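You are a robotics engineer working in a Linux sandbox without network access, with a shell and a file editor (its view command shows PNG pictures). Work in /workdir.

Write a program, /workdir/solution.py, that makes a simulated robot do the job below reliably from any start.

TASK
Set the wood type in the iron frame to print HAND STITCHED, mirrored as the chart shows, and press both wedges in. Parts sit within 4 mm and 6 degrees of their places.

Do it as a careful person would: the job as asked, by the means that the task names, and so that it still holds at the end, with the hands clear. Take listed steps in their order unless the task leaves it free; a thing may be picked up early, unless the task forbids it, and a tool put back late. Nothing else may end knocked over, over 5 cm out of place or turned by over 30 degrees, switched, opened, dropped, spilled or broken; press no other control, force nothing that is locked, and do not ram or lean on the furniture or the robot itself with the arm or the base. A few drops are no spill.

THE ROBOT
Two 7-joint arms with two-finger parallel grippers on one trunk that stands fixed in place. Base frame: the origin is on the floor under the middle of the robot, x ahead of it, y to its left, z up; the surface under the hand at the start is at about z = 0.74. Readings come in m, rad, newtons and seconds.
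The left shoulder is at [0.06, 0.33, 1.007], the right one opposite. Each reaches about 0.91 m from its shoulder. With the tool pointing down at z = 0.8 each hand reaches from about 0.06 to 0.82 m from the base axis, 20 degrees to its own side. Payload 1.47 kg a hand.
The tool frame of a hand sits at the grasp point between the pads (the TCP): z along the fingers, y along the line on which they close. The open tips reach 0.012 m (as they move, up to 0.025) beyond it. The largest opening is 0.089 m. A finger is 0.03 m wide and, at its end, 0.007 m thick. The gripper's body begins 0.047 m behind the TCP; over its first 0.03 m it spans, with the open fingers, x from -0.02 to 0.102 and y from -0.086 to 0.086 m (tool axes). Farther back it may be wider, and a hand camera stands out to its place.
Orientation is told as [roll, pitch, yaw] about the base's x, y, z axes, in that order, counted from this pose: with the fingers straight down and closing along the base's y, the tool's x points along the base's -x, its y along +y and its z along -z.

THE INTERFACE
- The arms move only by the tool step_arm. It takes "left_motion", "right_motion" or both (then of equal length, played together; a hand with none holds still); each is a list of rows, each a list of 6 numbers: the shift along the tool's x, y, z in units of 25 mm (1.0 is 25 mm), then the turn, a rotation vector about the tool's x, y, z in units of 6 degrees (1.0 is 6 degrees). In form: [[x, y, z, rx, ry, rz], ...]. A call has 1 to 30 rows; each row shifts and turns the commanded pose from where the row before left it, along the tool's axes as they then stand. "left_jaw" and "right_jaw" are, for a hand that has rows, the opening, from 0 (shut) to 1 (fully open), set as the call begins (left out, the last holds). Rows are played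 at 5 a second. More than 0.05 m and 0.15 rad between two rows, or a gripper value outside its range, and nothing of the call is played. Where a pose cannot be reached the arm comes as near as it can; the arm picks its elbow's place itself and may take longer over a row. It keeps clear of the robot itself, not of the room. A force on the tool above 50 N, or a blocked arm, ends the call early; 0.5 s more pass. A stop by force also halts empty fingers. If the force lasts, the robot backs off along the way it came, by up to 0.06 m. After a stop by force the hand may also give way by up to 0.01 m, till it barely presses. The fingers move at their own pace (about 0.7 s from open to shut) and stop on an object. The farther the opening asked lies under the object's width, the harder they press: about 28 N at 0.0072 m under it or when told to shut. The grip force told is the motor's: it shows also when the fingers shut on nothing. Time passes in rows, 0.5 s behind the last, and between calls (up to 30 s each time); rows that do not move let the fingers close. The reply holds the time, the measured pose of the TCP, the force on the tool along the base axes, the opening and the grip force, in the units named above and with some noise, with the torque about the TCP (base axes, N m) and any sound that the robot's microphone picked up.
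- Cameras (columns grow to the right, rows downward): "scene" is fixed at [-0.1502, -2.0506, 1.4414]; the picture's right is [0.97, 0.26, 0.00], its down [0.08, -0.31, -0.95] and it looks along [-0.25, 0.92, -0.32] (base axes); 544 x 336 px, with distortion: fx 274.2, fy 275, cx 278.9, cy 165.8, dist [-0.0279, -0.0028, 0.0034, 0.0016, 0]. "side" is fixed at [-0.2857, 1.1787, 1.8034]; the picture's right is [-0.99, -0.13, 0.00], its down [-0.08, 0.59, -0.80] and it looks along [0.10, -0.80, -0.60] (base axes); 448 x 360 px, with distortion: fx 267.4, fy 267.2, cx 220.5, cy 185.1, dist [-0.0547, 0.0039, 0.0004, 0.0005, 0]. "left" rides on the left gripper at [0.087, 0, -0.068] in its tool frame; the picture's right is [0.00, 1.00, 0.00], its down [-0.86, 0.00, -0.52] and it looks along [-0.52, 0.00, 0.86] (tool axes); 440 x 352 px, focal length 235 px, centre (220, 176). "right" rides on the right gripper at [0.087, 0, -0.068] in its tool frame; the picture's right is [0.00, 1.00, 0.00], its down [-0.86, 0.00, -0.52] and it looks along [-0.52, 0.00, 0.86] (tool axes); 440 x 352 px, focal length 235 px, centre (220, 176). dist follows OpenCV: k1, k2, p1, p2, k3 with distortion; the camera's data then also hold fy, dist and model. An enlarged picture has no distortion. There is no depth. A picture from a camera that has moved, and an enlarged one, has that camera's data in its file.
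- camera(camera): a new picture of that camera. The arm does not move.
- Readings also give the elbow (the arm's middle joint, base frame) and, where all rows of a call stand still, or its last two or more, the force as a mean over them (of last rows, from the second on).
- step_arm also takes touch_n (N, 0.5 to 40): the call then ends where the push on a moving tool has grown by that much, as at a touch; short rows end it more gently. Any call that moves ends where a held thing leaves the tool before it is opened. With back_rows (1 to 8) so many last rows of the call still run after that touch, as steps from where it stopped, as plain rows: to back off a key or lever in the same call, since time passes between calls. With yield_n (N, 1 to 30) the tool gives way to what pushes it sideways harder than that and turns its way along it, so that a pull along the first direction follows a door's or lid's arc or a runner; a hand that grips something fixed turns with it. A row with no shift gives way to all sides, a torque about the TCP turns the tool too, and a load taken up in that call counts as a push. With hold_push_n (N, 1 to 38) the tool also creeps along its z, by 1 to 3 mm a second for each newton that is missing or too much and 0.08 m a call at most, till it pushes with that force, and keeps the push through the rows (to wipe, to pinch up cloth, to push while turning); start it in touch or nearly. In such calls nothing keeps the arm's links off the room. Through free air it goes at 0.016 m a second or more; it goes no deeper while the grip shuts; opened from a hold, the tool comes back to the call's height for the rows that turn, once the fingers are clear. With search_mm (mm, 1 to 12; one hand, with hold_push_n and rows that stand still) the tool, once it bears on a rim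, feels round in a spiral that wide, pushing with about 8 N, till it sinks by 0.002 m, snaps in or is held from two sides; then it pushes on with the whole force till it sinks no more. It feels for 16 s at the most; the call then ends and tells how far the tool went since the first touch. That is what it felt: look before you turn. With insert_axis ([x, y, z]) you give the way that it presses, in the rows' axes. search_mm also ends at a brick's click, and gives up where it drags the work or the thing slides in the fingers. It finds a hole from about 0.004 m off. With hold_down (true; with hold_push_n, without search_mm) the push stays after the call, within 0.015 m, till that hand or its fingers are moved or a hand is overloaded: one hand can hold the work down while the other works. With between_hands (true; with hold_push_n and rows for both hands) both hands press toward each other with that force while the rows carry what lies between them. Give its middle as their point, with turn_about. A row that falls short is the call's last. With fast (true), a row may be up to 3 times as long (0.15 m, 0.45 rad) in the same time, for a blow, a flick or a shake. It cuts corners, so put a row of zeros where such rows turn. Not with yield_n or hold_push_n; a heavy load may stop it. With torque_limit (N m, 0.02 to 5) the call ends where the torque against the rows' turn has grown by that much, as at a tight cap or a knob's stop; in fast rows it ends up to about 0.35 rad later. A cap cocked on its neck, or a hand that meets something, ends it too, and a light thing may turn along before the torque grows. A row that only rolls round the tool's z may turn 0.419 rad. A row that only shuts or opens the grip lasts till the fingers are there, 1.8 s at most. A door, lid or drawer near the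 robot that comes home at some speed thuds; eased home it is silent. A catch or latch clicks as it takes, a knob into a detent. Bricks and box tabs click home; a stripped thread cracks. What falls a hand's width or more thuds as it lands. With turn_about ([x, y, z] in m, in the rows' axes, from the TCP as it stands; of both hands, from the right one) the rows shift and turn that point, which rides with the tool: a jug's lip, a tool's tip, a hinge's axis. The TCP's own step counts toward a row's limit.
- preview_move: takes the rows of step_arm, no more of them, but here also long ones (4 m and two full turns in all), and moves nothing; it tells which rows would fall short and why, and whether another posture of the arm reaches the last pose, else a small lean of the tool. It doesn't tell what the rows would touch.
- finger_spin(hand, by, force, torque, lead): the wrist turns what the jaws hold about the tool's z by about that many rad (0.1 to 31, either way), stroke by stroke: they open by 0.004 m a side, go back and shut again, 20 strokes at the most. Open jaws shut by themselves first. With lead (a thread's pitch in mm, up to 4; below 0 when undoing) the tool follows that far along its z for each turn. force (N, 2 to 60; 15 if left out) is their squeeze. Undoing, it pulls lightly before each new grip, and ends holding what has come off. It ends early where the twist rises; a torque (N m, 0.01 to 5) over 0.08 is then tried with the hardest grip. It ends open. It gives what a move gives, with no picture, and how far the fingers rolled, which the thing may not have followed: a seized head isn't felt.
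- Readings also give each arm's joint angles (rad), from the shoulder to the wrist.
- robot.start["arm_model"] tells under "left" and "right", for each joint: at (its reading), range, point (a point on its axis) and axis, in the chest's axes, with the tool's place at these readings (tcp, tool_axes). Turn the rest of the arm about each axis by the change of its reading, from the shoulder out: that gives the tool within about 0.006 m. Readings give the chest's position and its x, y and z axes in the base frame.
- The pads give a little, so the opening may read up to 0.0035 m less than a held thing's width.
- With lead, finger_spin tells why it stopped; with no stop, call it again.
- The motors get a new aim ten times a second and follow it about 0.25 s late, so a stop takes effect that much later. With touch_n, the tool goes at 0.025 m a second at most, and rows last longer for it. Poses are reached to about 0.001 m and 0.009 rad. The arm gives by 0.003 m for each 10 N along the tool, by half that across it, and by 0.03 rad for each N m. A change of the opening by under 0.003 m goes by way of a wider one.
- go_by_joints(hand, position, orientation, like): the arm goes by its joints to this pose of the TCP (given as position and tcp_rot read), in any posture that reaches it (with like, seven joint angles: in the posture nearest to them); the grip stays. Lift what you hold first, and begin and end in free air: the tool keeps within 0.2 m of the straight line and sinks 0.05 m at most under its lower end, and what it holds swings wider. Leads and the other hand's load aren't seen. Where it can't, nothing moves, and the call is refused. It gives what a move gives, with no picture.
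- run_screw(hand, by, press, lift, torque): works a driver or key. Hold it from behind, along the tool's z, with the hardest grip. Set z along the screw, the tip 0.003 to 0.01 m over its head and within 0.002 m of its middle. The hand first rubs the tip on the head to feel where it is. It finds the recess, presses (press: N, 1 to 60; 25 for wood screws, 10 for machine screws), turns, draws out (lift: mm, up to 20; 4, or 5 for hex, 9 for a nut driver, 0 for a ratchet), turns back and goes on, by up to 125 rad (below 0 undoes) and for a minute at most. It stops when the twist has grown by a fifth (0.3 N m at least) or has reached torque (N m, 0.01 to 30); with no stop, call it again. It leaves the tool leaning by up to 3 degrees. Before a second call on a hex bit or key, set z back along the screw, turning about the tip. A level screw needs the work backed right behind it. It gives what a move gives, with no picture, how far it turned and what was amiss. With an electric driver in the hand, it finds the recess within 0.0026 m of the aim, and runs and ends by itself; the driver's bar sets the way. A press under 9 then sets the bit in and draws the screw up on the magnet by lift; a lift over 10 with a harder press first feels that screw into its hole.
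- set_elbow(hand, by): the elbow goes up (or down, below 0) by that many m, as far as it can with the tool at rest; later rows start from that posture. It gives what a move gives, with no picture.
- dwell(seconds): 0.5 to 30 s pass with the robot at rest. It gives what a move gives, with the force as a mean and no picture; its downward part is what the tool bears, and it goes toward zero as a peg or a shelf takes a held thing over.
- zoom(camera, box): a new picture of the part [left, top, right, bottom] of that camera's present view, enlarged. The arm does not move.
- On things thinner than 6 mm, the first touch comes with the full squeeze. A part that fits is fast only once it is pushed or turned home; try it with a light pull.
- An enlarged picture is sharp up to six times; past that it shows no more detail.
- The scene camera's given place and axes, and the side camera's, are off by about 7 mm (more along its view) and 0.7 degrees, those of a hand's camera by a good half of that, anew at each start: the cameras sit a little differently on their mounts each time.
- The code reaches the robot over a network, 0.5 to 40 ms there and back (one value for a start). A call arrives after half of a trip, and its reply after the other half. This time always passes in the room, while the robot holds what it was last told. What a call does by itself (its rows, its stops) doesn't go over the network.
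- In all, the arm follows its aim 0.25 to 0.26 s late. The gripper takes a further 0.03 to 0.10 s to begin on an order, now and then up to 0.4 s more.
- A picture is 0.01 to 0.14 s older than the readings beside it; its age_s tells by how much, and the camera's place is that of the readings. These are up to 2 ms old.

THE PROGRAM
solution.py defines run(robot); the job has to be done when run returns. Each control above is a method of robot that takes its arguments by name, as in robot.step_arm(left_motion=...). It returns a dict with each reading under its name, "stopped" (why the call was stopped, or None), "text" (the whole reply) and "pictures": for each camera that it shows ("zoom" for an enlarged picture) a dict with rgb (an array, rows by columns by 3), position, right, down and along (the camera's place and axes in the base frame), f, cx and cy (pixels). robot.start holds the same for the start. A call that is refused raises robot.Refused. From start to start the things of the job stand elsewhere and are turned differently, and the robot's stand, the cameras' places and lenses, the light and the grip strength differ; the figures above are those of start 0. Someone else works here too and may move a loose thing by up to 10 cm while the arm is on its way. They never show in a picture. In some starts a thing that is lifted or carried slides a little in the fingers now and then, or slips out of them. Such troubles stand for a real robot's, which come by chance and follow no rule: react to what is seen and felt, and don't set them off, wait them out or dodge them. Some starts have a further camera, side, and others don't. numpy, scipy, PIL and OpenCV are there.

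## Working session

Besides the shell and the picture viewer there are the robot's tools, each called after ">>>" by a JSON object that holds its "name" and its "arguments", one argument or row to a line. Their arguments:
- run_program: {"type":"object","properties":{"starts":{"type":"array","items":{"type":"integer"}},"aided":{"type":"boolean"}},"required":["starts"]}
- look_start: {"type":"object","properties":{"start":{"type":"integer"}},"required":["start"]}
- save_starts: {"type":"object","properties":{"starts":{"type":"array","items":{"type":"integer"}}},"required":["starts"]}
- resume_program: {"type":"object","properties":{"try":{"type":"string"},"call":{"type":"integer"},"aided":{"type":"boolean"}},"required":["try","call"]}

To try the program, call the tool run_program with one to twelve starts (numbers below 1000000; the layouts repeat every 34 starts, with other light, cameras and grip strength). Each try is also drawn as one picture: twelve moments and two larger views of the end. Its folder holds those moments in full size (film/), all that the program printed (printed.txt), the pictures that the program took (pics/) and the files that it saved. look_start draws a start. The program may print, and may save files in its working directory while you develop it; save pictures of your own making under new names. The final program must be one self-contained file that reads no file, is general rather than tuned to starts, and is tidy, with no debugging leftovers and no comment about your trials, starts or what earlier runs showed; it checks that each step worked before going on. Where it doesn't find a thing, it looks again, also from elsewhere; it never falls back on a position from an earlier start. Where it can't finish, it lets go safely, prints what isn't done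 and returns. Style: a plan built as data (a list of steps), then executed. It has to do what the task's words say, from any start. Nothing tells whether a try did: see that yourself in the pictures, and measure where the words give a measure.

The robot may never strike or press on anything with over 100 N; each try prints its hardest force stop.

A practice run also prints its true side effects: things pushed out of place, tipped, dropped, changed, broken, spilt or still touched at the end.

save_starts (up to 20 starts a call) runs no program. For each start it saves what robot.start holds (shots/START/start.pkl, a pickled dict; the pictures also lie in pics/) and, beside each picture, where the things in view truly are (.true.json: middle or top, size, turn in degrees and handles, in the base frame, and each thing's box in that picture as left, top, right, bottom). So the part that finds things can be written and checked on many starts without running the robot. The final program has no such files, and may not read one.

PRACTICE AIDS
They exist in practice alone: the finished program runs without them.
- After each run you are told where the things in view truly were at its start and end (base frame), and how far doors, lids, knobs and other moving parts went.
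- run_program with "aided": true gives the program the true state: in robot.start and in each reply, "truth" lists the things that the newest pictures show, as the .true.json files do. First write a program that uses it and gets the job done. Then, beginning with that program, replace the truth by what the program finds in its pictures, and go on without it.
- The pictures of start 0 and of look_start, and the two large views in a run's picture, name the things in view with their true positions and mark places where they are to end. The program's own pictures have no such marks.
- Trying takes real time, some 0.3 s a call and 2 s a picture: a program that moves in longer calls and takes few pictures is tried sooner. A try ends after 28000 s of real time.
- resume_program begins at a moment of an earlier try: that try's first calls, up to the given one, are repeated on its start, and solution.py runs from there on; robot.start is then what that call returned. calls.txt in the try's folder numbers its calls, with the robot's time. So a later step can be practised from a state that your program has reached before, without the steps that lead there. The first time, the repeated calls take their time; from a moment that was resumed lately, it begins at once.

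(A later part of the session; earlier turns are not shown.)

```bash
cd /workdir; cat src/e_find.py src/e_gwedge.py src/e_scene.py
```

```text
# ---------------------------------------------------------------- finding the type

PART_LEVEL = 0.762
# One rotation for each way that a box's three axes can lie, in steps of about four degrees.
RODRIGUES = grid(*[np.linspace(-0.42, 0.42, 25)] * 3)
RODRIGUES = RODRIGUES[np.abs(RODRIGUES).sum(1) < 1.03]
BOX_TURNS = Rotation.from_quat(np.c_[RODRIGUES, np.ones(len(RODRIGUES))]).as_matrix().astype(np.float32)


class Lines:
    """The short straight edges in a view that have wood on one side and that no known thing explains."""

    def __init__(self, view):
        self.view = view
        tone = (np.sqrt(view.rgb[..., 0], dtype=np.float32) * 15.9).astype(np.uint8)
        found = cv2.createLineSegmentDetector(quant=1.2).detect(tone)[0]
        self.ends = np.zeros((0, 2, 2)) if found is None else found.reshape(-1, 2, 2).astype(float)
        self.marks = self.ends[:, :1] + np.diff(self.ends, axis=1) * np.linspace(0.1, 0.9, 5)[:, None]
        rays = view.rays(self.ends)
        self.normals = unit(np.cross(rays[:, 0], rays[:, 1]))
        self.places = view.on_level(self.marks, PART_LEVEL)
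        run = self.ends[:, 1] - self.ends[:, 0]
        self.lengths = np.linalg.norm(run, axis=1) * view.pixel_size(self.places[:, 2])
        across = unit(run)[:, None, ::-1] * [1, -1]
        sides = np.array([log_colour(sample(view.rgb, self.marks + s * across).mean(1)) for s in (-4, -2, 2, 4)])
        step, ramp = np.linalg.norm([sides[1] - sides[2], sides[0] - sides[3]], axis=2)
        beside = sides[1:3] - view.wood
        self.live = ((self.lengths > 4.5 * MM) & (self.lengths < 66 * MM) & view.shows(self.marks).all(1)
                     & (step > 0.08) & (step > 0.66 * ramp) & Bench.kinds(beside)[0].any(0) & ~is_brass(beside).any(0))

    def distances(self, point):
        """How near the point each line passes, as the view sees them."""
        return np.linalg.norm(self.marks - self.view.project(point), axis=2).min(1) * self.view.pixel_size(point)

    def explain(self, corners):
        """Drops the lines within the outline of these corners."""
        outline = cv2.convexHull(self.view.project(corners).astype(np.float32))
        for i in np.flatnonzero(self.live):
            self.live[i] = any(cv2.pointPolygonTest(outline, tuple(p), False) < 0 for p in self.marks[i, ::2])


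def likely_turns(normals, weights, count):
    """The box orientations whose axes explain most of the lines, given as normals of their planes."""
    misses = np.abs(BOX_TURNS.transpose(2, 0, 1) @ normals.T.astype(np.float32))
    votes = np.sqrt(np.maximum(1 - (misses / 0.06) ** 2, 0) @ weights).sum(0)
    turns = []
    for level in [True] + [False] * count:
        turn = BOX_TURNS[(votes * (BOX_TURNS[:, 2, 2] > 0.9999) if level else votes).argmax()].astype(float)
        if not level:
            votes[np.abs(BOX_TURNS.transpose(0, 2, 1) @ turn).max(2).min(1) > 0.98] = 0
        for scale in (0.04, 0.025, 0.02):
            axes = turn.T[np.abs(normals @ turn).argmin(1)]
            miss, slopes = (axes * normals).sum(1), np.cross(axes, normals) * (Z if level else 1)
            weighted = slopes.T * weights / (1 + (miss / scale) ** 2) ** 2
            turn = turn_by(-np.linalg.solve(weighted @ slopes + 1e-4 * np.eye(3), weighted @ miss)) @ turn
        turns.append(turn)
    return turns


def likely_boxes(line_sets, point, axes):
    """For each shape of block, the place near the point where most lines lie on its edges, with its vote."""
    reach = 60
    plane = grid(*[np.arange(-reach, reach + 1) * MM] * 2).astype(np.float32)
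    votes = np.zeros((12, 2 * reach + 1, 2 * reach + 1), np.float32)
    for lines in line_sets:
        near = lines.live & (lines.distances(point) < 45 * MM)
        eye = (lines.view.position - point) @ axes
        normals, lengths = lines.normals[near] @ axes, lines.lengths[near]
        for a in range(3):
            mine = np.abs(normals[:, a]) < 0.015 + 0.3 * MM / lengths
            middles = (lines.places[near][mine, 2] - point) @ axes
            flat = normals[mine][:, [a - 2, a - 1]].astype(np.float32)
            gaps = plane @ flat.T - (normals[mine] * eye).sum(1) + normals[mine, a] * middles[:, a]
            layer = np.minimum(np.maximum(1 - (gaps / (1.3 * MM)) ** 2, 0) @ lengths[mine], 0.026)
            for e in range(4 * a, 4 * a + 4):
                if (BOX_EDGES[e, 1:] @ eye).max() > 0.012:
                    votes[e] += layer.reshape(votes.shape[1:])
    found = []
    for long_axis, width in itertools.product(range(3), (6, 8, 10, 29)):
        half = np.where(np.arange(3) == long_axis, width, 12)
        span = np.minimum(half + 8, reach - half)
        total = 0
        for a in range(3):
            layer = 0
            for e in range(4 * a, 4 * a + 4):
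                at = reach + ((BOX_EDGES[e, 1] + BOX_EDGES[e, 2]) * half).astype(int)
                layer = layer + votes[(e, *(slice(at[k] - span[k], at[k] + span[k] + 1) for k in (a - 2, a - 1)))]
            total = total + np.expand_dims(layer.T if a == 1 else layer, a)
        rise = sum(np.ix_(*[np.arange(-n, n + 1) * up for n, up in zip(span, axes[2])]))
        foot = point[2] + (rise - np.abs(axes[2]) @ half) * MM - TABLE_Z
        total *= (foot > -3 * MM) * np.where(foot < 0.02, 1, 0.8)
        offset = np.array(np.unravel_index(total.argmax(), total.shape)) - span
        found.append((total.max(), Block(point + axes @ offset * MM, axes, half * MM)))
    return found


def block_near(line_sets, point, others):
    """The block that fits the views best near the point, or None."""
    line_sets = [lines for lines in line_sets if lines.view.shows(lines.view.project(point))]
    if len(line_sets) < 2:
        return None
    normals = np.concatenate([lines.normals[lines.live] for lines in line_sets])
    weights = np.concatenate([(np.minimum(lines.lengths, 0.024) / (1 + (lines.distances(point) / 0.018) ** 4))
                              [lines.live] for lines in line_sets])
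    keep = weights > 0.7 * MM
    guesses = [guess for axes in likely_turns(normals[keep], weights[keep], 3)
               for guess in likely_boxes(line_sets, point, axes)]
    guesses.sort(key=lambda guess: -guess[0])
    views = [lines.view for lines in line_sets]
    near = [box for box in others if box.distance(point) < 0.07]
    resting = (block for _, block in guesses if rests(block, near, 3.5 * MM))
    blocks = [fit_part(block, views, (1.5 * MM, MM), near, stretch=MM) for block in itertools.islice(resting, 5)]
    blocks = sorted((block for block in blocks if block.support > 0.35), key=lambda block: -block.support)
    blocks = [fit_part(block.read(views, near), views, (1.2 * MM, 0.8 * MM), near) for block in blocks[:3]]
    blocks = [block for block in blocks if is_plausible(block.read(views, near), near)]
    return max(blocks, key=lambda block: block.credit, default=None)


def find_blocks(views, scene, wanted):
    """Adds the blocks that the views show within the wanted area. Returns the places where edges fit no block."""
    line_sets = [Lines(view) for view in views]
    for lines in line_sets:
        lines.live &= wanted(lines.places[:, 2])
        for corners in [scene.frame.label()] + [part.corners(1.5 * MM) for part in scene.parts]:
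            lines.explain(corners)
    cells = grid(Bench.XS, Bench.YS, [PART_LEVEL])
    barred = np.zeros(len(cells), bool)
    puzzles = []
    while len(puzzles) < 45:
        places = np.concatenate([lines.places[lines.live] for lines in line_sets])
        weights = np.concatenate([np.minimum(lines.lengths[lines.live], 0.024) for lines in line_sets])
        density = np.histogram2d(*places[..., :2].reshape(-1, 2).T, weights=np.repeat(weights, 5) / 5,
                                 bins=[np.append(s, s[-1] + Bench.CELL) for s in (Bench.XS, Bench.YS)])[0]
        density = cv2.GaussianBlur(density, (0, 0), 4).ravel() * 100 * ~barred
        if density.max() < 0.05:
            break
        point = cells[density.argmax()]
        barred |= np.linalg.norm(cells - point, axis=1) < 0.012
        block = block_near(line_sets, point, scene.boxes())
        if block and block.credit > CREDIBLE:
            scene.parts.append(block.level())
            for lines in line_sets:
                lines.explain(block.corners(1.5 * MM))
        else:
            puzzles.append(point)
    return puzzles


# ---------------------------------------------------------------- the wedges

def ring(radius, z):
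    angles = np.linspace(0, 2 * np.pi, 16, endpoint=False)
    return np.c_[radius * np.cos(angles), radius * np.sin(angles), np.full(16, z)]


WEDGE_HALF = np.array([8, 12, 17]) * MM
# The corners of a wedge's body, which tapers to its foot, and of its knob, counted from the middle of the whole.
WEDGE_BODY = np.r_[grid([-5, 5], [-10, 10], [-17]), grid([-7.8, 7.8], [-12, 12], [-11, 1])] * MM
WEDGE_KNOB = np.r_[ring(7.3, 6.7), ring(7.5, 15.2), ring(6.4, 17)] * MM
# Every way that a wedge can lie, in steps of about fifteen degrees.
WEDGE_TURNS = Rotation.from_euler("ZYZ", [
    (yaw, tilt, roll) for tilt in range(0, 121, 15) for roll in range(0, 180, 15)
    for yaw in np.linspace(0, 360, int(24 * np.sin(np.radians(tilt))) + 1, endpoint=False)], degrees=True).as_matrix()


class Wedge(Part):
    """A brass wedge; z runs from its foot to its knob, y along its long side."""

    name = "wedge"
    sure = face_read = True
    lead = 0.0

    def __init__(self, position, axes):
        super().__init__(position, axes, WEDGE_HALF)

    @property
    def credit(self):
        """Outlines alone bear a wedge out a little less well than edges and marks do a block."""
        return self.support + 0.06

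    def points(self):
        shares = np.linspace(0, 1, 5)[:, None, None, None]
        between = shares * WEDGE_BODY[:, None] + (1 - shares) * WEDGE_BODY
        return self.to_base(np.r_[between.reshape(-1, 3), WEDGE_KNOB])

    def boxes(self):
        return [box_between(self, np.array(low) * MM, np.array(high) * MM)
                for low, high in (([-8, -12, -15], [8, 12, 1]), ([-7, -7, 1], [7, 7, 17]))]

    def edges(self, view):
        """Points on the outlines of the body and the knob, as shares of the half sizes, and their directions."""
        outlines = []
        for corners in (WEDGE_BODY, WEDGE_KNOB):
            pixels = view.project(self.to_base(corners)).astype(np.float32)
            order = cv2.convexHull(pixels, returnPoints=False)[:, 0]
            runs = np.roll(corners[order], -1, 0) - corners[order]
            marks = np.r_[0, np.cumsum(np.linalg.norm(runs, axis=1))]
            steps = np.arange(0.0009, marks[-1], 0.0018)
            side = np.searchsorted(marks, steps) - 1
            tangents = unit(runs[side])
            outlines.append((corners[order][side] + tangents * (steps - marks[side])[:, None], tangents, pixels[order]))
        front, (points, tangents, _) = outlines[::-1] if self.to_local(view.position)[2] > 0 else outlines
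        shown = np.array([cv2.pointPolygonTest(front[2], tuple(pixel), True) < -2
                          for pixel in view.project(self.to_base(points))])
        return np.r_[front[0], points[shown]] / self.half, np.r_[front[1], tangents[shown]]

    def read(self, views, others, trust=0.0):
        return self


def painted(view, shapes):
    """A mask of the view in which the outlines of these sets of corners are filled."""
    mask = np.zeros(view.clear.shape, np.uint8)
    for corners in shapes:
        cv2.fillConvexPoly(mask, cv2.convexHull(view.project(corners).astype(np.int32)), 1)
    return mask > 0


def brass_evidence(view, scene):
    """For each pixel: 1 where unexplained brass shows, -1 where it does not, 0 where the view cannot tell."""
    smooth = cv2.blur(view.rgb, (3, 3))
    _, green, blue = cv2.split(log_colour(smooth) - view.wood)
    frame = scene.frame
    on_grey = painted(view, [box.corners(-MM) for box in scene.trays + frame.boxes()])
    evidence = np.clip((green - blue - np.where(on_grey, np.float32(0.05), np.float32(0.28))) / 0.12, -1, 1)
    evidence[(smooth[..., 0] > 222) & (evidence < 0)] = 0
    known = painted(view, [frame.label()] + [box.corners(0.7 * MM) for part in scene.parts for box in part.boxes()])
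    evidence[(view.clear == 0) | known] = 0
    return evidence


def wedge_near(evidence, point, others):
    """The wedge near the point that covers most brass and fits the edges best, or None."""
    views = [view for view in evidence if view.shows(view.project(point))]
    if len(views) < 2:
        return None
    shifts = grid(*[np.arange(-12, 13, 1.5)] * 2, np.arange(-15, 16, 1.5))
    cells = grid(*[np.arange(-40, 41)] * 2)[:, ::-1] * MM
    scores = np.zeros((len(shifts), len(WEDGE_TURNS)), np.float32)
    for view in views:
        ray = unit(point - view.position)
        across = unit(np.cross(ray, view.axes[:, 0]))
        plane = np.array([across, np.cross(ray, across)])
        pixels = view.project(point + cells @ plane)
        patch = (sample(evidence[view], pixels) * view.shows(pixels)).reshape(81, 81)
        shadows = np.zeros((len(WEDGE_TURNS), 41, 41), np.uint8)
        for corners in (WEDGE_BODY, WEDGE_KNOB):
            flat = np.round((corners * 0.97 / MM @ (plane @ WEDGE_TURNS).transpose(0, 2, 1) + 20) * 8).astype(np.int32)
            for shadow, outline in zip(shadows, flat):
                cv2.fillConvexPoly(shadow, cv2.convexHull(outline), 1, shift=3)
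        offsets = np.clip(np.round(shifts @ plane.T).astype(int) + 20, 0, 40)
        used, index = np.unique(offsets, axis=0, return_inverse=True)
        windows = np.lib.stride_tricks.sliding_window_view(patch, (41, 41))[used[:, 1], used[:, 0]]
        scores += (windows.reshape(len(used), -1) @ shadows.reshape(len(shadows), -1).T.astype(np.float32))[index]
    positions, scores = point + shifts[scores.argmax(0)] * MM, scores.max(0)
    near = [box for box in others if box.distance(point) < 0.07]
    reaches = 2.2 * MM, 1.5 * MM, MM, 0.8 * MM
    wedges = []
    for _ in range(6):
        position, axes = positions[scores.argmax()], WEDGE_TURNS[scores.argmax()]
        scores[(WEDGE_TURNS[:, :, 2] @ axes[:, 2] > 0.9) & (np.abs(WEDGE_TURNS[:, :, 0] @ axes[:, 0]) > 0.9)] = -np.inf
        wedges.append(fit_part(Wedge(position, axes), views, reaches, near))
    best = None
    for _ in range(4):
        wedge = max((w for w in wedges if rests(w, near, 3 * MM)), key=lambda w: w.credit, default=None)
        if wedge is best:
            break
        best = wedge
        wedges = [best] + [fit_part(Wedge(best.position, best.axes @ turn_by(nudge)), views, reaches, near)
                           for nudge in np.r_[np.eye(3), -np.eye(3)] * [0.15, 0.15, 0.25] if best.support < 0.66]
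    return best


def find_wedges(views, scene, wanted):
    """Adds the wedges that the views show within the wanted area. Returns the places where brass fits no wedge."""
    cells = grid(Bench.XS, Bench.YS, [PART_LEVEL])
    barred = ~wanted(cells)
    puzzles = []
    evidence = None
    while len(puzzles) < 8 and sum(part.name == "wedge" for part in scene.parts) < len(FORME):
        evidence = evidence or {view: brass_evidence(view, scene) for view in views}
        total, seen = np.zeros((2, len(cells)), np.float32)
        for view, brass in evidence.items():
            pixels = view.project(cells)
            shown = view.shows(pixels)
            total += shown * np.maximum(sample(brass, pixels), 0)
            seen += shown
        density = cv2.GaussianBlur((total / np.maximum(seen, 2)).reshape(len(Bench.XS), -1), (0, 0), 3).ravel()
        density[barred] = 0
        if density.max() < 0.2:
            break
        point = cells[density.argmax()]
        wedge = wedge_near(evidence, point, scene.boxes())
        barred |= np.linalg.norm(cells - point, axis=1) < 0.016
        if wedge and wedge.credit > CREDIBLE:
            scene.parts.append(wedge.level())
            evidence = None
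        else:
            puzzles.append(point)
    return puzzles


# ---------------------------------------------------------------- the scene

TABLE = Box([0.6, 0, TABLE_Z - 0.2], np.eye(3), [1, 1.5, 0.2])


def locate_trays(bench, views):
    """The trays as whole boxes."""
    pale = bench.pale.copy()
    trays = []
    for _ in range(2):
        score, x, y, yaw = bench.match(pale, TRAY_HALF, range(-90, 90, 3))
        if score > 0.55:
            tray = Box([x, y, TABLE_Z + TRAY_HEIGHT / 2], spin(Z, yaw), [*TRAY_HALF, TRAY_HEIGHT / 2])
            trays.append(fit_part(tray, views, (4 * MM, 2 * MM, MM), spread=SLIDING))
            pale[tray.distance(bench.cells) < 5 * MM] = 0
    return trays


def tray_boxes(tray):
    """A tray as solid boxes: its floor and its four rims."""
    x, y, z = tray.half
    rims = [([-x, -y], [x, TRAY_RIM - y]), ([-x, y - TRAY_RIM], [x, y]),
            ([-x, -y], [TRAY_RIM - x, y]), ([x - TRAY_RIM, -y], [x, y])]
    return ([box_between(tray, [-x, -y, -z], [x, y, TRAY_FLOOR - z])]
            + [box_between(tray, [*low, -z], [*high, z]) for low, high in rims])


def locate_chart(bench, trays):
    """The leaning chart as a solid box, found by its white foot; None where that is out of sight."""
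    pale = bench.pale * (bench.seen > 0)
    for tray in trays:
        pale[tray.distance(bench.cells + Z * 0.01) < 0.025] = 0
    span = np.arange(-90, 91) * bench.CELL
    offsets = grid(span, span, [0]).reshape(len(span), len(span), 3)
    found = []
    for yaw in np.radians(range(-40, 41, 2)):
        behind, aside, _ = np.moveaxis(offsets @ spin(Z, yaw), -1, 0)
        kernel = (np.abs(aside) < CHART_HALF_WIDTH) * (np.abs(behind) < 0.012) * np.sign(behind)
        scores = cv2.filter2D(pale.astype(np.float32), -1, (kernel / (kernel > 0).sum()).astype(np.float32),
                              borderType=cv2.BORDER_CONSTANT) * (bench.cells[..., 0] > 0.55)
        found.append((scores.max(), *bench.cells.reshape(-1, 3)[scores.argmax(), :2], yaw))
    score, x, y, yaw = max(found)
    if score < 0.45:
        return None
    foot = Box([x, y, TABLE_Z], spin(Z, yaw) @ spin(Y, -CHART_SLOPE), np.zeros(3))
    side = CHART_HALF_WIDTH + 0.01 + (1 - score) * 0.2
    return box_between(foot, [-0.01, -side, -0.2], [0.32, side, 0])


class Slot:
    """A piece's place in the forme. Type is packed against the right end; a wedge stands at the left end."""

    def __init__(self, row, index):
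        self.row, self.index, self.name = row, index, FORME[row][index]
        x = CHANNEL_HALF[0] - (sum(WIDTH[name] for name in FORME[row][:index]) + WIDTH[self.name] / 2) * MM
        z = TYPE_HEIGHT / 2
        if self.name == "wedge":
            x, z = WEDGE_HALF[0] + 0.4 * MM - CHANNEL_HALF[0], WEDGE_HALF[2] + MM
        self.place = np.array([x, ROW_Y[row], z - CHANNEL_DEPTH])
        self.turns = spin(Z, [0, np.pi] if self.name == "wedge" else [0])

    def __str__(self):
        return f"{self.name} (place {self.index + 1} from the right in the {self.row} row)"

    def block(self, frame):
        """A block, yet unread, that stands in this place."""
        return Block(frame.to_base(self.place), frame.axes, size_of(self.name) / 2)

    def holds(self, part, frame):
        close = (np.abs(frame.to_local(part.position) - self.place) < np.array([3.5, 2, 2]) * MM).all()
        return (part.name == self.name and close
                and angle_between(frame.axes @ self.turns, part.axes).min() < np.radians(5))


SLOTS = {row: [Slot(row, index) for index in range(len(names))] for row, names in FORME.items()}


class Scene:
    """What stands on the bench, as far as it has been seen. misses are tool poses at which a move went wrong."""

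    def __init__(self):
        self.frame = self.chart = None
        self.trays, self.parts, self.misses = [], [], []

    def obstacles(self, but=None):
        """All boxes but the table and the trays' floors."""
        return (self.frame.boxes() + [rim for tray in self.trays for rim in tray_boxes(tray)[1:]]
                + [self.chart] * (self.chart is not None)
                + [box for part in self.parts if part is not but for box in part.boxes()])

    def boxes(self, but=None):
        return [TABLE] + [tray_boxes(tray)[0] for tray in self.trays] + self.obstacles(but)

    @property
    def ceiling(self):
        """The height above which the hands are clear of all parts."""
        return max([TABLE_Z + 0.05] + [part.corners()[:, 2].max() for part in self.parts]) + 15 * MM

    def on_frame(self):
        return [part for part in self.parts if self.frame.covers(part.points(), -2 * MM).any()]

    def move_frame(self, frame):
        """Gives the frame a new place; what lies on it goes along."""
        for part in self.on_frame() if self.frame else []:
            if self.frame.covers(part.position, 0):
                part.position = frame.to_base(self.frame.to_local(part.position))
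                part.axes = frame.axes @ self.frame.axes.T @ part.axes
        self.frame = frame

    def row(self, row):
        """The pieces that are set in this row, from its right end up to the first gap."""
        pieces = (next((part for part in self.parts if slot.holds(part, self.frame)), None) for slot in SLOTS[row])
        return list(itertools.takewhile(bool, pieces))

    def loose(self):
        """The parts that are neither set nor known as spare letters."""
        done = [part for row in FORME for part in self.row(row)]
        return [part for part in self.parts if part not in done and not part.spare]

    def strays(self):
        """What lies in or on the frame without being set there."""
        done = [part for row in FORME for part in self.row(row)]
        return [part for part in self.on_frame() if part not in done]
```

```bash
cd /workdir; cat src/f_hand.py src/h_bench.py
```

```text
# ---------------------------------------------------------------- the arms

# The elbow and the wrist are kept at least so far bent; near straight the arm can no longer follow a line.
LEAST_BEND = {3: 0.62, 5: 0.05}


class Arm:
    """One arm's joints: the forward model, and postures with the elbow up for many poses at once."""

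    def __init__(self, start, name):
        model = start["arm_model"][name]
        chest = np.array(start["chest position"])
        self.side = 1 if name == "left" else -1
        self.at = np.array(model["at"])
        self.limits = np.array(model["range"])
        self.limits[list(LEAST_BEND), 0] = list(LEAST_BEND.values())
        self.points = np.array(model["point"]) + chest
        self.axes = unit(np.array(model["axis"]))
        self.tcp = np.array(model["tcp"]) + chest
        self.tool = Rotation.from_matrix(np.array(model["tool_axes"]).T).as_matrix()
        self.shoulder = self.points[0]

    def forward(self, joints):
        """The tool's positions and axes, and each joint's points and axes."""
        turn, shift = np.tile(np.eye(3), (len(joints), 1, 1)), np.zeros((len(joints), 3))
        points, axes = [], []
        for i in range(7):
            points.append(turn @ self.points[i] + shift)
            axes.append(turn @ self.axes[i])
            turn = turn @ spin(self.axes[i], joints[:, i] - self.at[i])
            shift = points[-1] - turn @ self.points[i]
        return turn @ self.tcp + shift, turn @ self.tool, np.stack(points, 1), np.stack(axes, 1)

    def solve(self, positions, tools, seed=None):
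        """Joint angles for the poses, and their least distance from a limit (below 0: out of reach)."""
        if seed is None:
            away = positions - 0.2 * tools[:, :, 2] - self.shoulder
            joints = np.tile([0.0, 0.3, 0.0, 1.4, 0.0, 1.1, 0.0], (len(positions), 1))
            joints[:, 0] = -self.side * np.arctan2(away[:, 1], away[:, 0])
            _, now, _, axes = self.forward(joints)
            x_now, x_aim = now[:, :, 0], tools[:, :, 0]
            joints[:, 6] = np.arctan2((np.cross(x_now, x_aim) * axes[:, 6]).sum(1), (x_now * x_aim).sum(1))
        else:
            joints = seed.copy()
        free = np.array([1, 1, 0.05, 1, 1, 1, 1])
        for _ in range(20 if seed is None else 8):
            position, tool, points, axes = self.forward(joints)
            miss = np.concatenate([positions - position, 0.2 * turn_between(tool, tools)], 1)
            slopes = np.concatenate([np.cross(axes, position[:, None] - points), 0.2 * axes], 2) * free[:, None]
            gram = slopes.transpose(0, 2, 1) @ slopes + 1e-4 * np.eye(6)
            step = (slopes @ np.linalg.solve(gram, miss[..., None]))[..., 0] * free
            joints += step * np.minimum(1, 0.4 / (np.abs(step).max(1, keepdims=True) + 1e-9))
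        if seed is None:
            joints[:, 6] = wrap(joints[:, 6])
        room = np.minimum(joints - self.limits[:, 0], self.limits[:, 1] - joints).min(1)
        return joints, np.where(np.linalg.norm(miss, axis=1) < MM, room, -1.0)


class Hand:
    """One hand with its camera: moves, readings and pictures. load is the part it holds, in the tool's frame."""

    def __init__(self, robot, name):
        self.robot = robot
        self.name = name
        self.arm = Arm(robot.start, name)
        self.reply = robot.start
        self.mount = np.zeros(9)
        self.wood = None
        self.load = self.grip = None
        self.off_centre = [0.0]
        self.heard_snap = self.went_astray = False

    def reading(self, name):
        return np.array(self.reply[f"{self.name}_{name}"])

    @property
    def pose(self):
        return (self.reading("position") + self.mount[6:],
                Rotation.from_euler("xyz", self.reading("tcp_rot")).as_matrix() @ TOOL_DOWN)

    @property
    def opening(self):
        return float(self.reading("grip_width"))

    @property
    def twisted(self):
        """Whether the arm has drifted far from the postures that are planned with."""
        joints = self.reading("joint angles")
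        return joints[5] < 0 or (abs(joints[2]) > 0.8 and not self.load)

    @property
    def held(self):
        """The load where it is in the room."""
        position, tool = self.pose
        return self.load.at(position + tool @ self.load.position, tool @ self.load.axes)

    def note_held(self, part):
        """Takes the part as the load. The pads square and centre it, so a steady offset across them is the camera's."""
        position, tool = self.pose
        axes = tool.T @ part.axes
        self.load = part.at((part.position - position) @ tool, least_turn(axes @ self.grip.turn[:, 1], Y) @ axes)
        self.load.position[1] = np.median(self.off_centre)

    def look_at_load(self):
        """Sees how the load sits between the fingers now. Returns the view."""
        view = self.view(2, self.held.position)
        position, tool = self.pose
        seen = fit_held(self.held, view, tool)
        if seen:
            self.off_centre.append((seen.position - position) @ tool[:, 1])
            self.note_held(seen)
        return view

    def pose_for(self, position, axes):
        """The tool pose that gives the load this pose."""
        tool = axes @ self.load.axes.T
        return position - tool @ self.load.position, tool

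    def play(self, rows, opening=None, **options):
        if opening is not None:
            options[self.name + "_jaw"] = float(np.clip(opening / FULL_OPENING, 0, 1))
        options[self.name + "_motion"] = np.asarray(rows, float).tolist()
        self.reply = self.robot.step_arm(**options)
        for line in self.reply["text"].splitlines():
            for sound in re.findall("snap|pop", line) if "heard" in line else []:
                self.heard_snap = sound == "snap"
        if self.load and self.opening < self.grip.width - 6 * MM:
            name, place, self.load = self.load.name, self.held.position, None
            raise Setback(f"{name} slipped out of the fingers", place, ROUND_ABOUT)
        return self.reply["stopped"]

    def rest(self, rows=1, opening=None, **options):
        return self.play(np.zeros((rows, 6)), opening, **options)

    def follow(self, positions, tools, **options):
        """Moves the tool through these poses, one to a row. Returns why it stopped early, or None."""
        start, axes = self.pose
        before = np.r_[[axes], tools[:-1]]
        shifts = np.einsum("nc,nck->nk", np.diff(np.r_[[start], positions], axis=0), before)
        turns = Rotation.from_matrix(before.transpose(0, 2, 1) @ tools).as_rotvec()
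        rows = np.r_[np.c_[shifts / ROW_SHIFT, turns / ROW_TURN], np.zeros((1, 6))]
        for first in range(0, len(rows), 30):
            if self.play(rows[first:first + 30], **options):
                return self.reply["stopped"]
        return None

    def glide(self, position, tool=None, pace=0.025, **options):
        """Moves the tool along a straight line, pace metres a row. Returns why it stopped early, or None."""
        start, axes = self.pose
        turn = turn_between(axes, axes if tool is None else tool)
        count = int(max(np.linalg.norm(position - start) / pace, np.linalg.norm(turn) / 0.1)) + 1
        shares = np.linspace(0, 1, count + 1)[1:, None]
        return self.follow(start + shares * (position - start), turn_by(shares * turn) @ axes, **options)

    def swing(self, position, tool):
        """Goes by the joints, high over the bench."""
        joints = self.arm.solve(position[None], tool[None])[0][0]
        self.reply = self.robot.go_by_joints(
            hand=self.name, position=(position - self.mount[6:]).tolist(), like=joints.tolist(),
            orientation=Rotation.from_matrix(tool @ TOOL_DOWN).as_euler("xyz").tolist())
        self.rest(1, None if self.load else FULL_OPENING)

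    def view(self, zoom, point=None):
        """The camera's whole field, made sharp by enlarged tiles: everywhere, or only round the point."""
        self.reply = {**self.reply, **self.robot.camera(camera=self.name)}
        whole = self.reply["pictures"][self.name]
        corners = grid(range(zoom), range(zoom)) * PICTURE
        if point is not None:
            pixel = View(whole, self.mount, self.opening, self.wood).project(point)
            corners = [np.clip(np.round(pixel * zoom - PICTURE / 2), 0, PICTURE * (zoom - 1))]
        boxes = [(np.r_[corner, corner + PICTURE] / zoom).tolist() for corner in corners]
        tiles = [self.robot.zoom(camera=self.name, box=box)["pictures"]["zoom"] for box in boxes]
        gap = self.opening + (3 * MM if self.load else 0)
        return View(stitch(whole, tiles, zoom), self.mount, gap, self.wood)


# ---------------------------------------------------------------- getting about and looking round

PARKING = np.array([0.36, 0.48, 1.02])
FACING_OUT = spin(Z, np.pi) @ TOOL_DOWN
SURVEY_SPOTS = [(x, 0.41) for x in (0.34, 0.47, 0.6, 0.73)] + [(x, 0.12) for x in (0.73, 0.6, 0.47, 0.34)]
HOVER = 0.06


class Scout:
    """Brings the hands about through free air, one at a time, and keeps the scene up to date with their cameras."""

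    def __init__(self, robot):
        self.hands = [Hand(robot, name) for name in ("left", "right")]
        self.scene = Scene()
        self.puzzles = {}
        self.counted = 0
        self.headings = itertools.count(np.pi, 0.9)

    def rise(self, hand):
        """Lifts the hand, and what it holds, above everything on the bench."""
        position, tool = hand.pose
        way = Z if hand.load else way_out(tool)
        lack = self.scene.ceiling - position[2] - lowest(hand_shape(hand.opening, hand.opening, hand.load), tool)
        if lack > 3 * MM:
            hand.glide(position + way * lack / way[2], pace=0.012)

    def travel(self, hand, position, tool, joints, opening=None):
        """Brings the tool to a pose above the parts; the other hand makes way."""
        for other in self.hands:
            if other is not hand:
                self.park(other)
        self.fly(hand, position, tool, joints, opening)

    def fly(self, hand, position, tool, joints, opening):
        def way():
            widths = sorted([hand.opening, opening or hand.opening])
            return course(hand, position, tool, joints, hand_shape(*widths, hand.load), self.scene,
                          0.03 if hand.load else 0.045)

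        self.rise(hand)
        path = None if hand.twisted or hand.went_astray else way()
        if path is None:
            self.park(hand)
            path = way()
        stopped = "there is no free way" if path is None else hand.follow(*path, opening=opening)
        hand.went_astray = (stopped or np.linalg.norm(hand.pose[0] - position) > 8 * MM
                            or angle_between(hand.pose[1], tool) > 0.08)
        if hand.went_astray:
            self.scene.misses.append((position, tool))
            raise Setback(f"the {hand.name} hand did not get through: {stopped}")

    def hover(self, hand, place, tool, joints, opening=None):
        """Brings the tool to where it can come straight down to this pose."""
        way = Z if hand.load else way_out(tool)
        width = opening or hand.opening
        lack = self.scene.ceiling - place[2] - lowest(hand_shape(width, width, hand.load), tool)
        self.travel(hand, place + way * max(HOVER, lack / way[2]), tool, joints, opening)

    def park(self, hand):
        """Takes the hand out of the way, and into a good posture."""
        spot = PARKING * [1, hand.arm.side, 1]
        if np.linalg.norm(hand.pose[0] - spot) < 0.02:
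            return
        if hand.pose[0][2] < 0.95:
            self.rise(hand)
            position = hand.pose[0]
            inward = (hand.arm.shoulder - position) * [1, 1, 0]
            hand.glide(position + inward * max(1 - 0.45 / np.linalg.norm(inward), 0) + Z * max(0.95 - position[2], 0),
                       pace=0.04)
        for _ in range(3):
            with contextlib.suppress(hand.robot.Refused):
                return hand.swing(spot, FACING_OUT)
            hand.glide(hand.pose[0] + (spot + 0.1 * Z - hand.pose[0]) / 3, pace=0.04)
        raise Setback(f"the {hand.name} hand finds no way aside")

    def views_of(self, hand, point, distance, look):
        """What look() gives from up to four sides of the point."""
        views = []
        for position, tool, joints in viewpoints(hand.arm, point, distance, self.scene, next(self.headings)):
            self.travel(hand, position, tool, joints, FULL_OPENING)
            views.append(look())
        return views

    def survey(self):
        """Looks over the whole bench, finds the frame and the furniture, and sets the cameras right by the frame."""
        scene, views = self.scene, []
        for hand in self.hands:
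            self.park(hand)
        for hand in self.hands:
            for x, y in SURVEY_SPOTS:
                hand.swing(*look_pose(np.array([x, y * hand.arm.side, TABLE_Z]), 0.32, np.pi, 0))
                views.append(hand.view(3))
            hand.wood = np.median([view.wood for view in views[-len(SURVEY_SPOTS):]], 0)
            self.park(hand)
        bench = Bench(views, TABLE_Z + FRAME_HEIGHT)
        frame = locate_frame(bench) or scene.frame
        if frame is None:
            raise Setback("the frame is not in sight")
        scene.trays = locate_trays(bench, views)
        scene.chart = locate_chart(Bench(views, TABLE_Z), scene.trays)
        close = [view for hand in self.hands
                 for view in self.views_of(hand, frame.position, 0.22, functools.partial(hand.view, 2))]
        over = [view for view in views if view.shows(view.project(frame.position))]
        if scene.frame:
            self.sight_frame(over + close, guess=min(frame.both_ways(),
                                                     key=lambda way: angle_between(way.axes, scene.frame.axes)))
        else:
            self.calibrate(frame, over + close)
            for view in views + close:
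                view.refresh()
            scene.trays = locate_trays(Bench(views, TABLE_Z + FRAME_HEIGHT), views)
        self.puzzles = self.take_stock(views + close, frame.position, EVERYWHERE)
        self.counted = len(scene.parts)

    def calibrate(self, guess, views):
        """Finds the frame's place and the errors of both cameras together, and the frame's front by its label."""
        mounts = [hand.mount for hand in self.hands]
        frame, _ = fit_frame(guess, views, np.array([12, 12, 8, 5, 3, 2]) * MM, mounts=mounts)
        frame = max(frame.both_ways(), key=lambda way: label_shown(way, views))
        frame, share = fit_frame(frame, views, np.array([2, 1.2, 1.2]) * MM, mounts=mounts)
        front, back = (label_shown(way, views) for way in frame.both_ways())
        if share < 0.4 or front < back + 0.1:
            for mount in mounts:
                mount[:] = 0
            raise Setback("the frame and its label are not seen clearly")
        self.scene.frame = frame

    def explore(self, place, radius):
        """Looks at a place from several sides, and takes stock there."""
        if radius == EVERYWHERE:
            return self.survey()
        point = np.r_[place[:2], PART_LEVEL]
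        for hand in sorted(self.hands, key=lambda hand: np.linalg.norm(hand.arm.shoulder - point)):
            views = self.views_of(hand, point, 0.16 + radius, functools.partial(
                hand.view, 3, point if radius <= CLOSE_BY else None))
            if len(views) > 1:
                if self.scene.frame.covers(point, radius):
                    self.sight_frame(views)
                self.take_stock(views, point, radius)
                self.counted = max(self.counted, len(self.scene.parts))
                return

    def look_again(self, place, least):
        """Explores a place, and wider round it for as long as a part is missing."""
        for radius in (CLOSE_BY, ROUND_ABOUT, EVERYWHERE):
            if radius >= least:
                self.explore(place, radius)
                if len(self.scene.parts) >= self.counted:
                    return

    def sight_frame(self, views, load=None, guess=None):
        """Follows the frame where it has shifted."""
        far = np.array([10, 8, 5, 3, 2, 1.2, 1.2]) * MM
        fits = []
        for start, reaches in ((self.scene.frame, far[3:]), (guess or self.scene.frame, far)):
            scene = copy.deepcopy(self.scene)
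            scene.move_frame(start)
            others = [box for part in scene.parts + [load] * bool(load) for box in part.boxes()]
            fits.append(fit_frame(start, views, reaches, others))
            if fits[-1][1] > 0.85:
                break
        frame, share = fits[-1] if fits[-1][1] > fits[0][1] + 0.08 else fits[0]
        if share < 0.45:
            raise Setback("the frame is not where it was", self.scene.frame.position, EVERYWHERE)
        self.scene.move_frame(frame)

    def confirm(self, part, views):
        """Whether the views show the part at about its place; if so it takes over what they show."""
        def trial(shift, reaches, spread, doubt):
            guess = fit_part(part.at(part.position + shift, part.axes), views, np.array(reaches) * MM, others, spread)
            return guess.read(views, others, trust=min(part.lead, 25)).credit - doubt, guess

        others, far = self.scene.boxes(but=part), [3, 2, 1.2, 0.8]
        trials = [(0, far[2:], SLIDING, 0), (0, far, SLIDING, 0.02)] + [(0, far, ANY_WAY, 0.08)] * (len(views) > 1)
        trials += [(self.scene.frame.axes @ way * 2.2 * MM, far[2:], SLIDING, 0.04) for way in (X, -X, Y, -Y)]
        _, seen = max(itertools.starmap(trial, trials), key=lambda found: found[0])
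        packed = any(slot.holds(seen, self.scene.frame) for row in SLOTS.values() for slot in row)
        if seen.credit < (0.35 if packed else CREDIBLE):
            return False
        vars(part).update(vars(seen.level()))
        return True

    def take_stock(self, views, point, radius):
        """Brings the parts round the point up to date. Returns, by kind of part, the places that stay unexplained."""
        def wanted(points):
            free = True if scene.chart is None else scene.chart.distance(points) > 0
            return free & (np.linalg.norm((points - point)[..., :2], axis=-1) < radius) & (np.abs(points[..., 1]) < 0.6)

        scene = self.scene
        lost = [part for part in scene.parts if wanted(part.position) and not (part.sure and self.confirm(part, views))]
        scene.parts = [part for part in scene.parts if part not in lost]
        for slot in (slot for row in SLOTS.values() for slot in row[:-1]):
            block = slot.block(scene.frame)
            if (wanted(block.position) and rests(block, scene.boxes(), 4 * MM) and self.confirm(block, views)
                    and block.sure and slot.holds(block, scene.frame) and rests(block, scene.boxes(), 2 * MM)):
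                scene.parts.append(block)
        puzzles = {Block: find_blocks(views, scene, wanted)[:6], Wedge: find_wedges(views, scene, wanted)[:6]}
        for part in lost:
            if part.sure and is_plausible(part, scene.boxes()):
                scene.parts += [part] * bool(is_buried(part, scene) or self.confirm(part, views))
        for part in scene.parts:
            if wanted(part.position) and radius < EVERYWHERE:
                part.just_seen = True
        return puzzles
```

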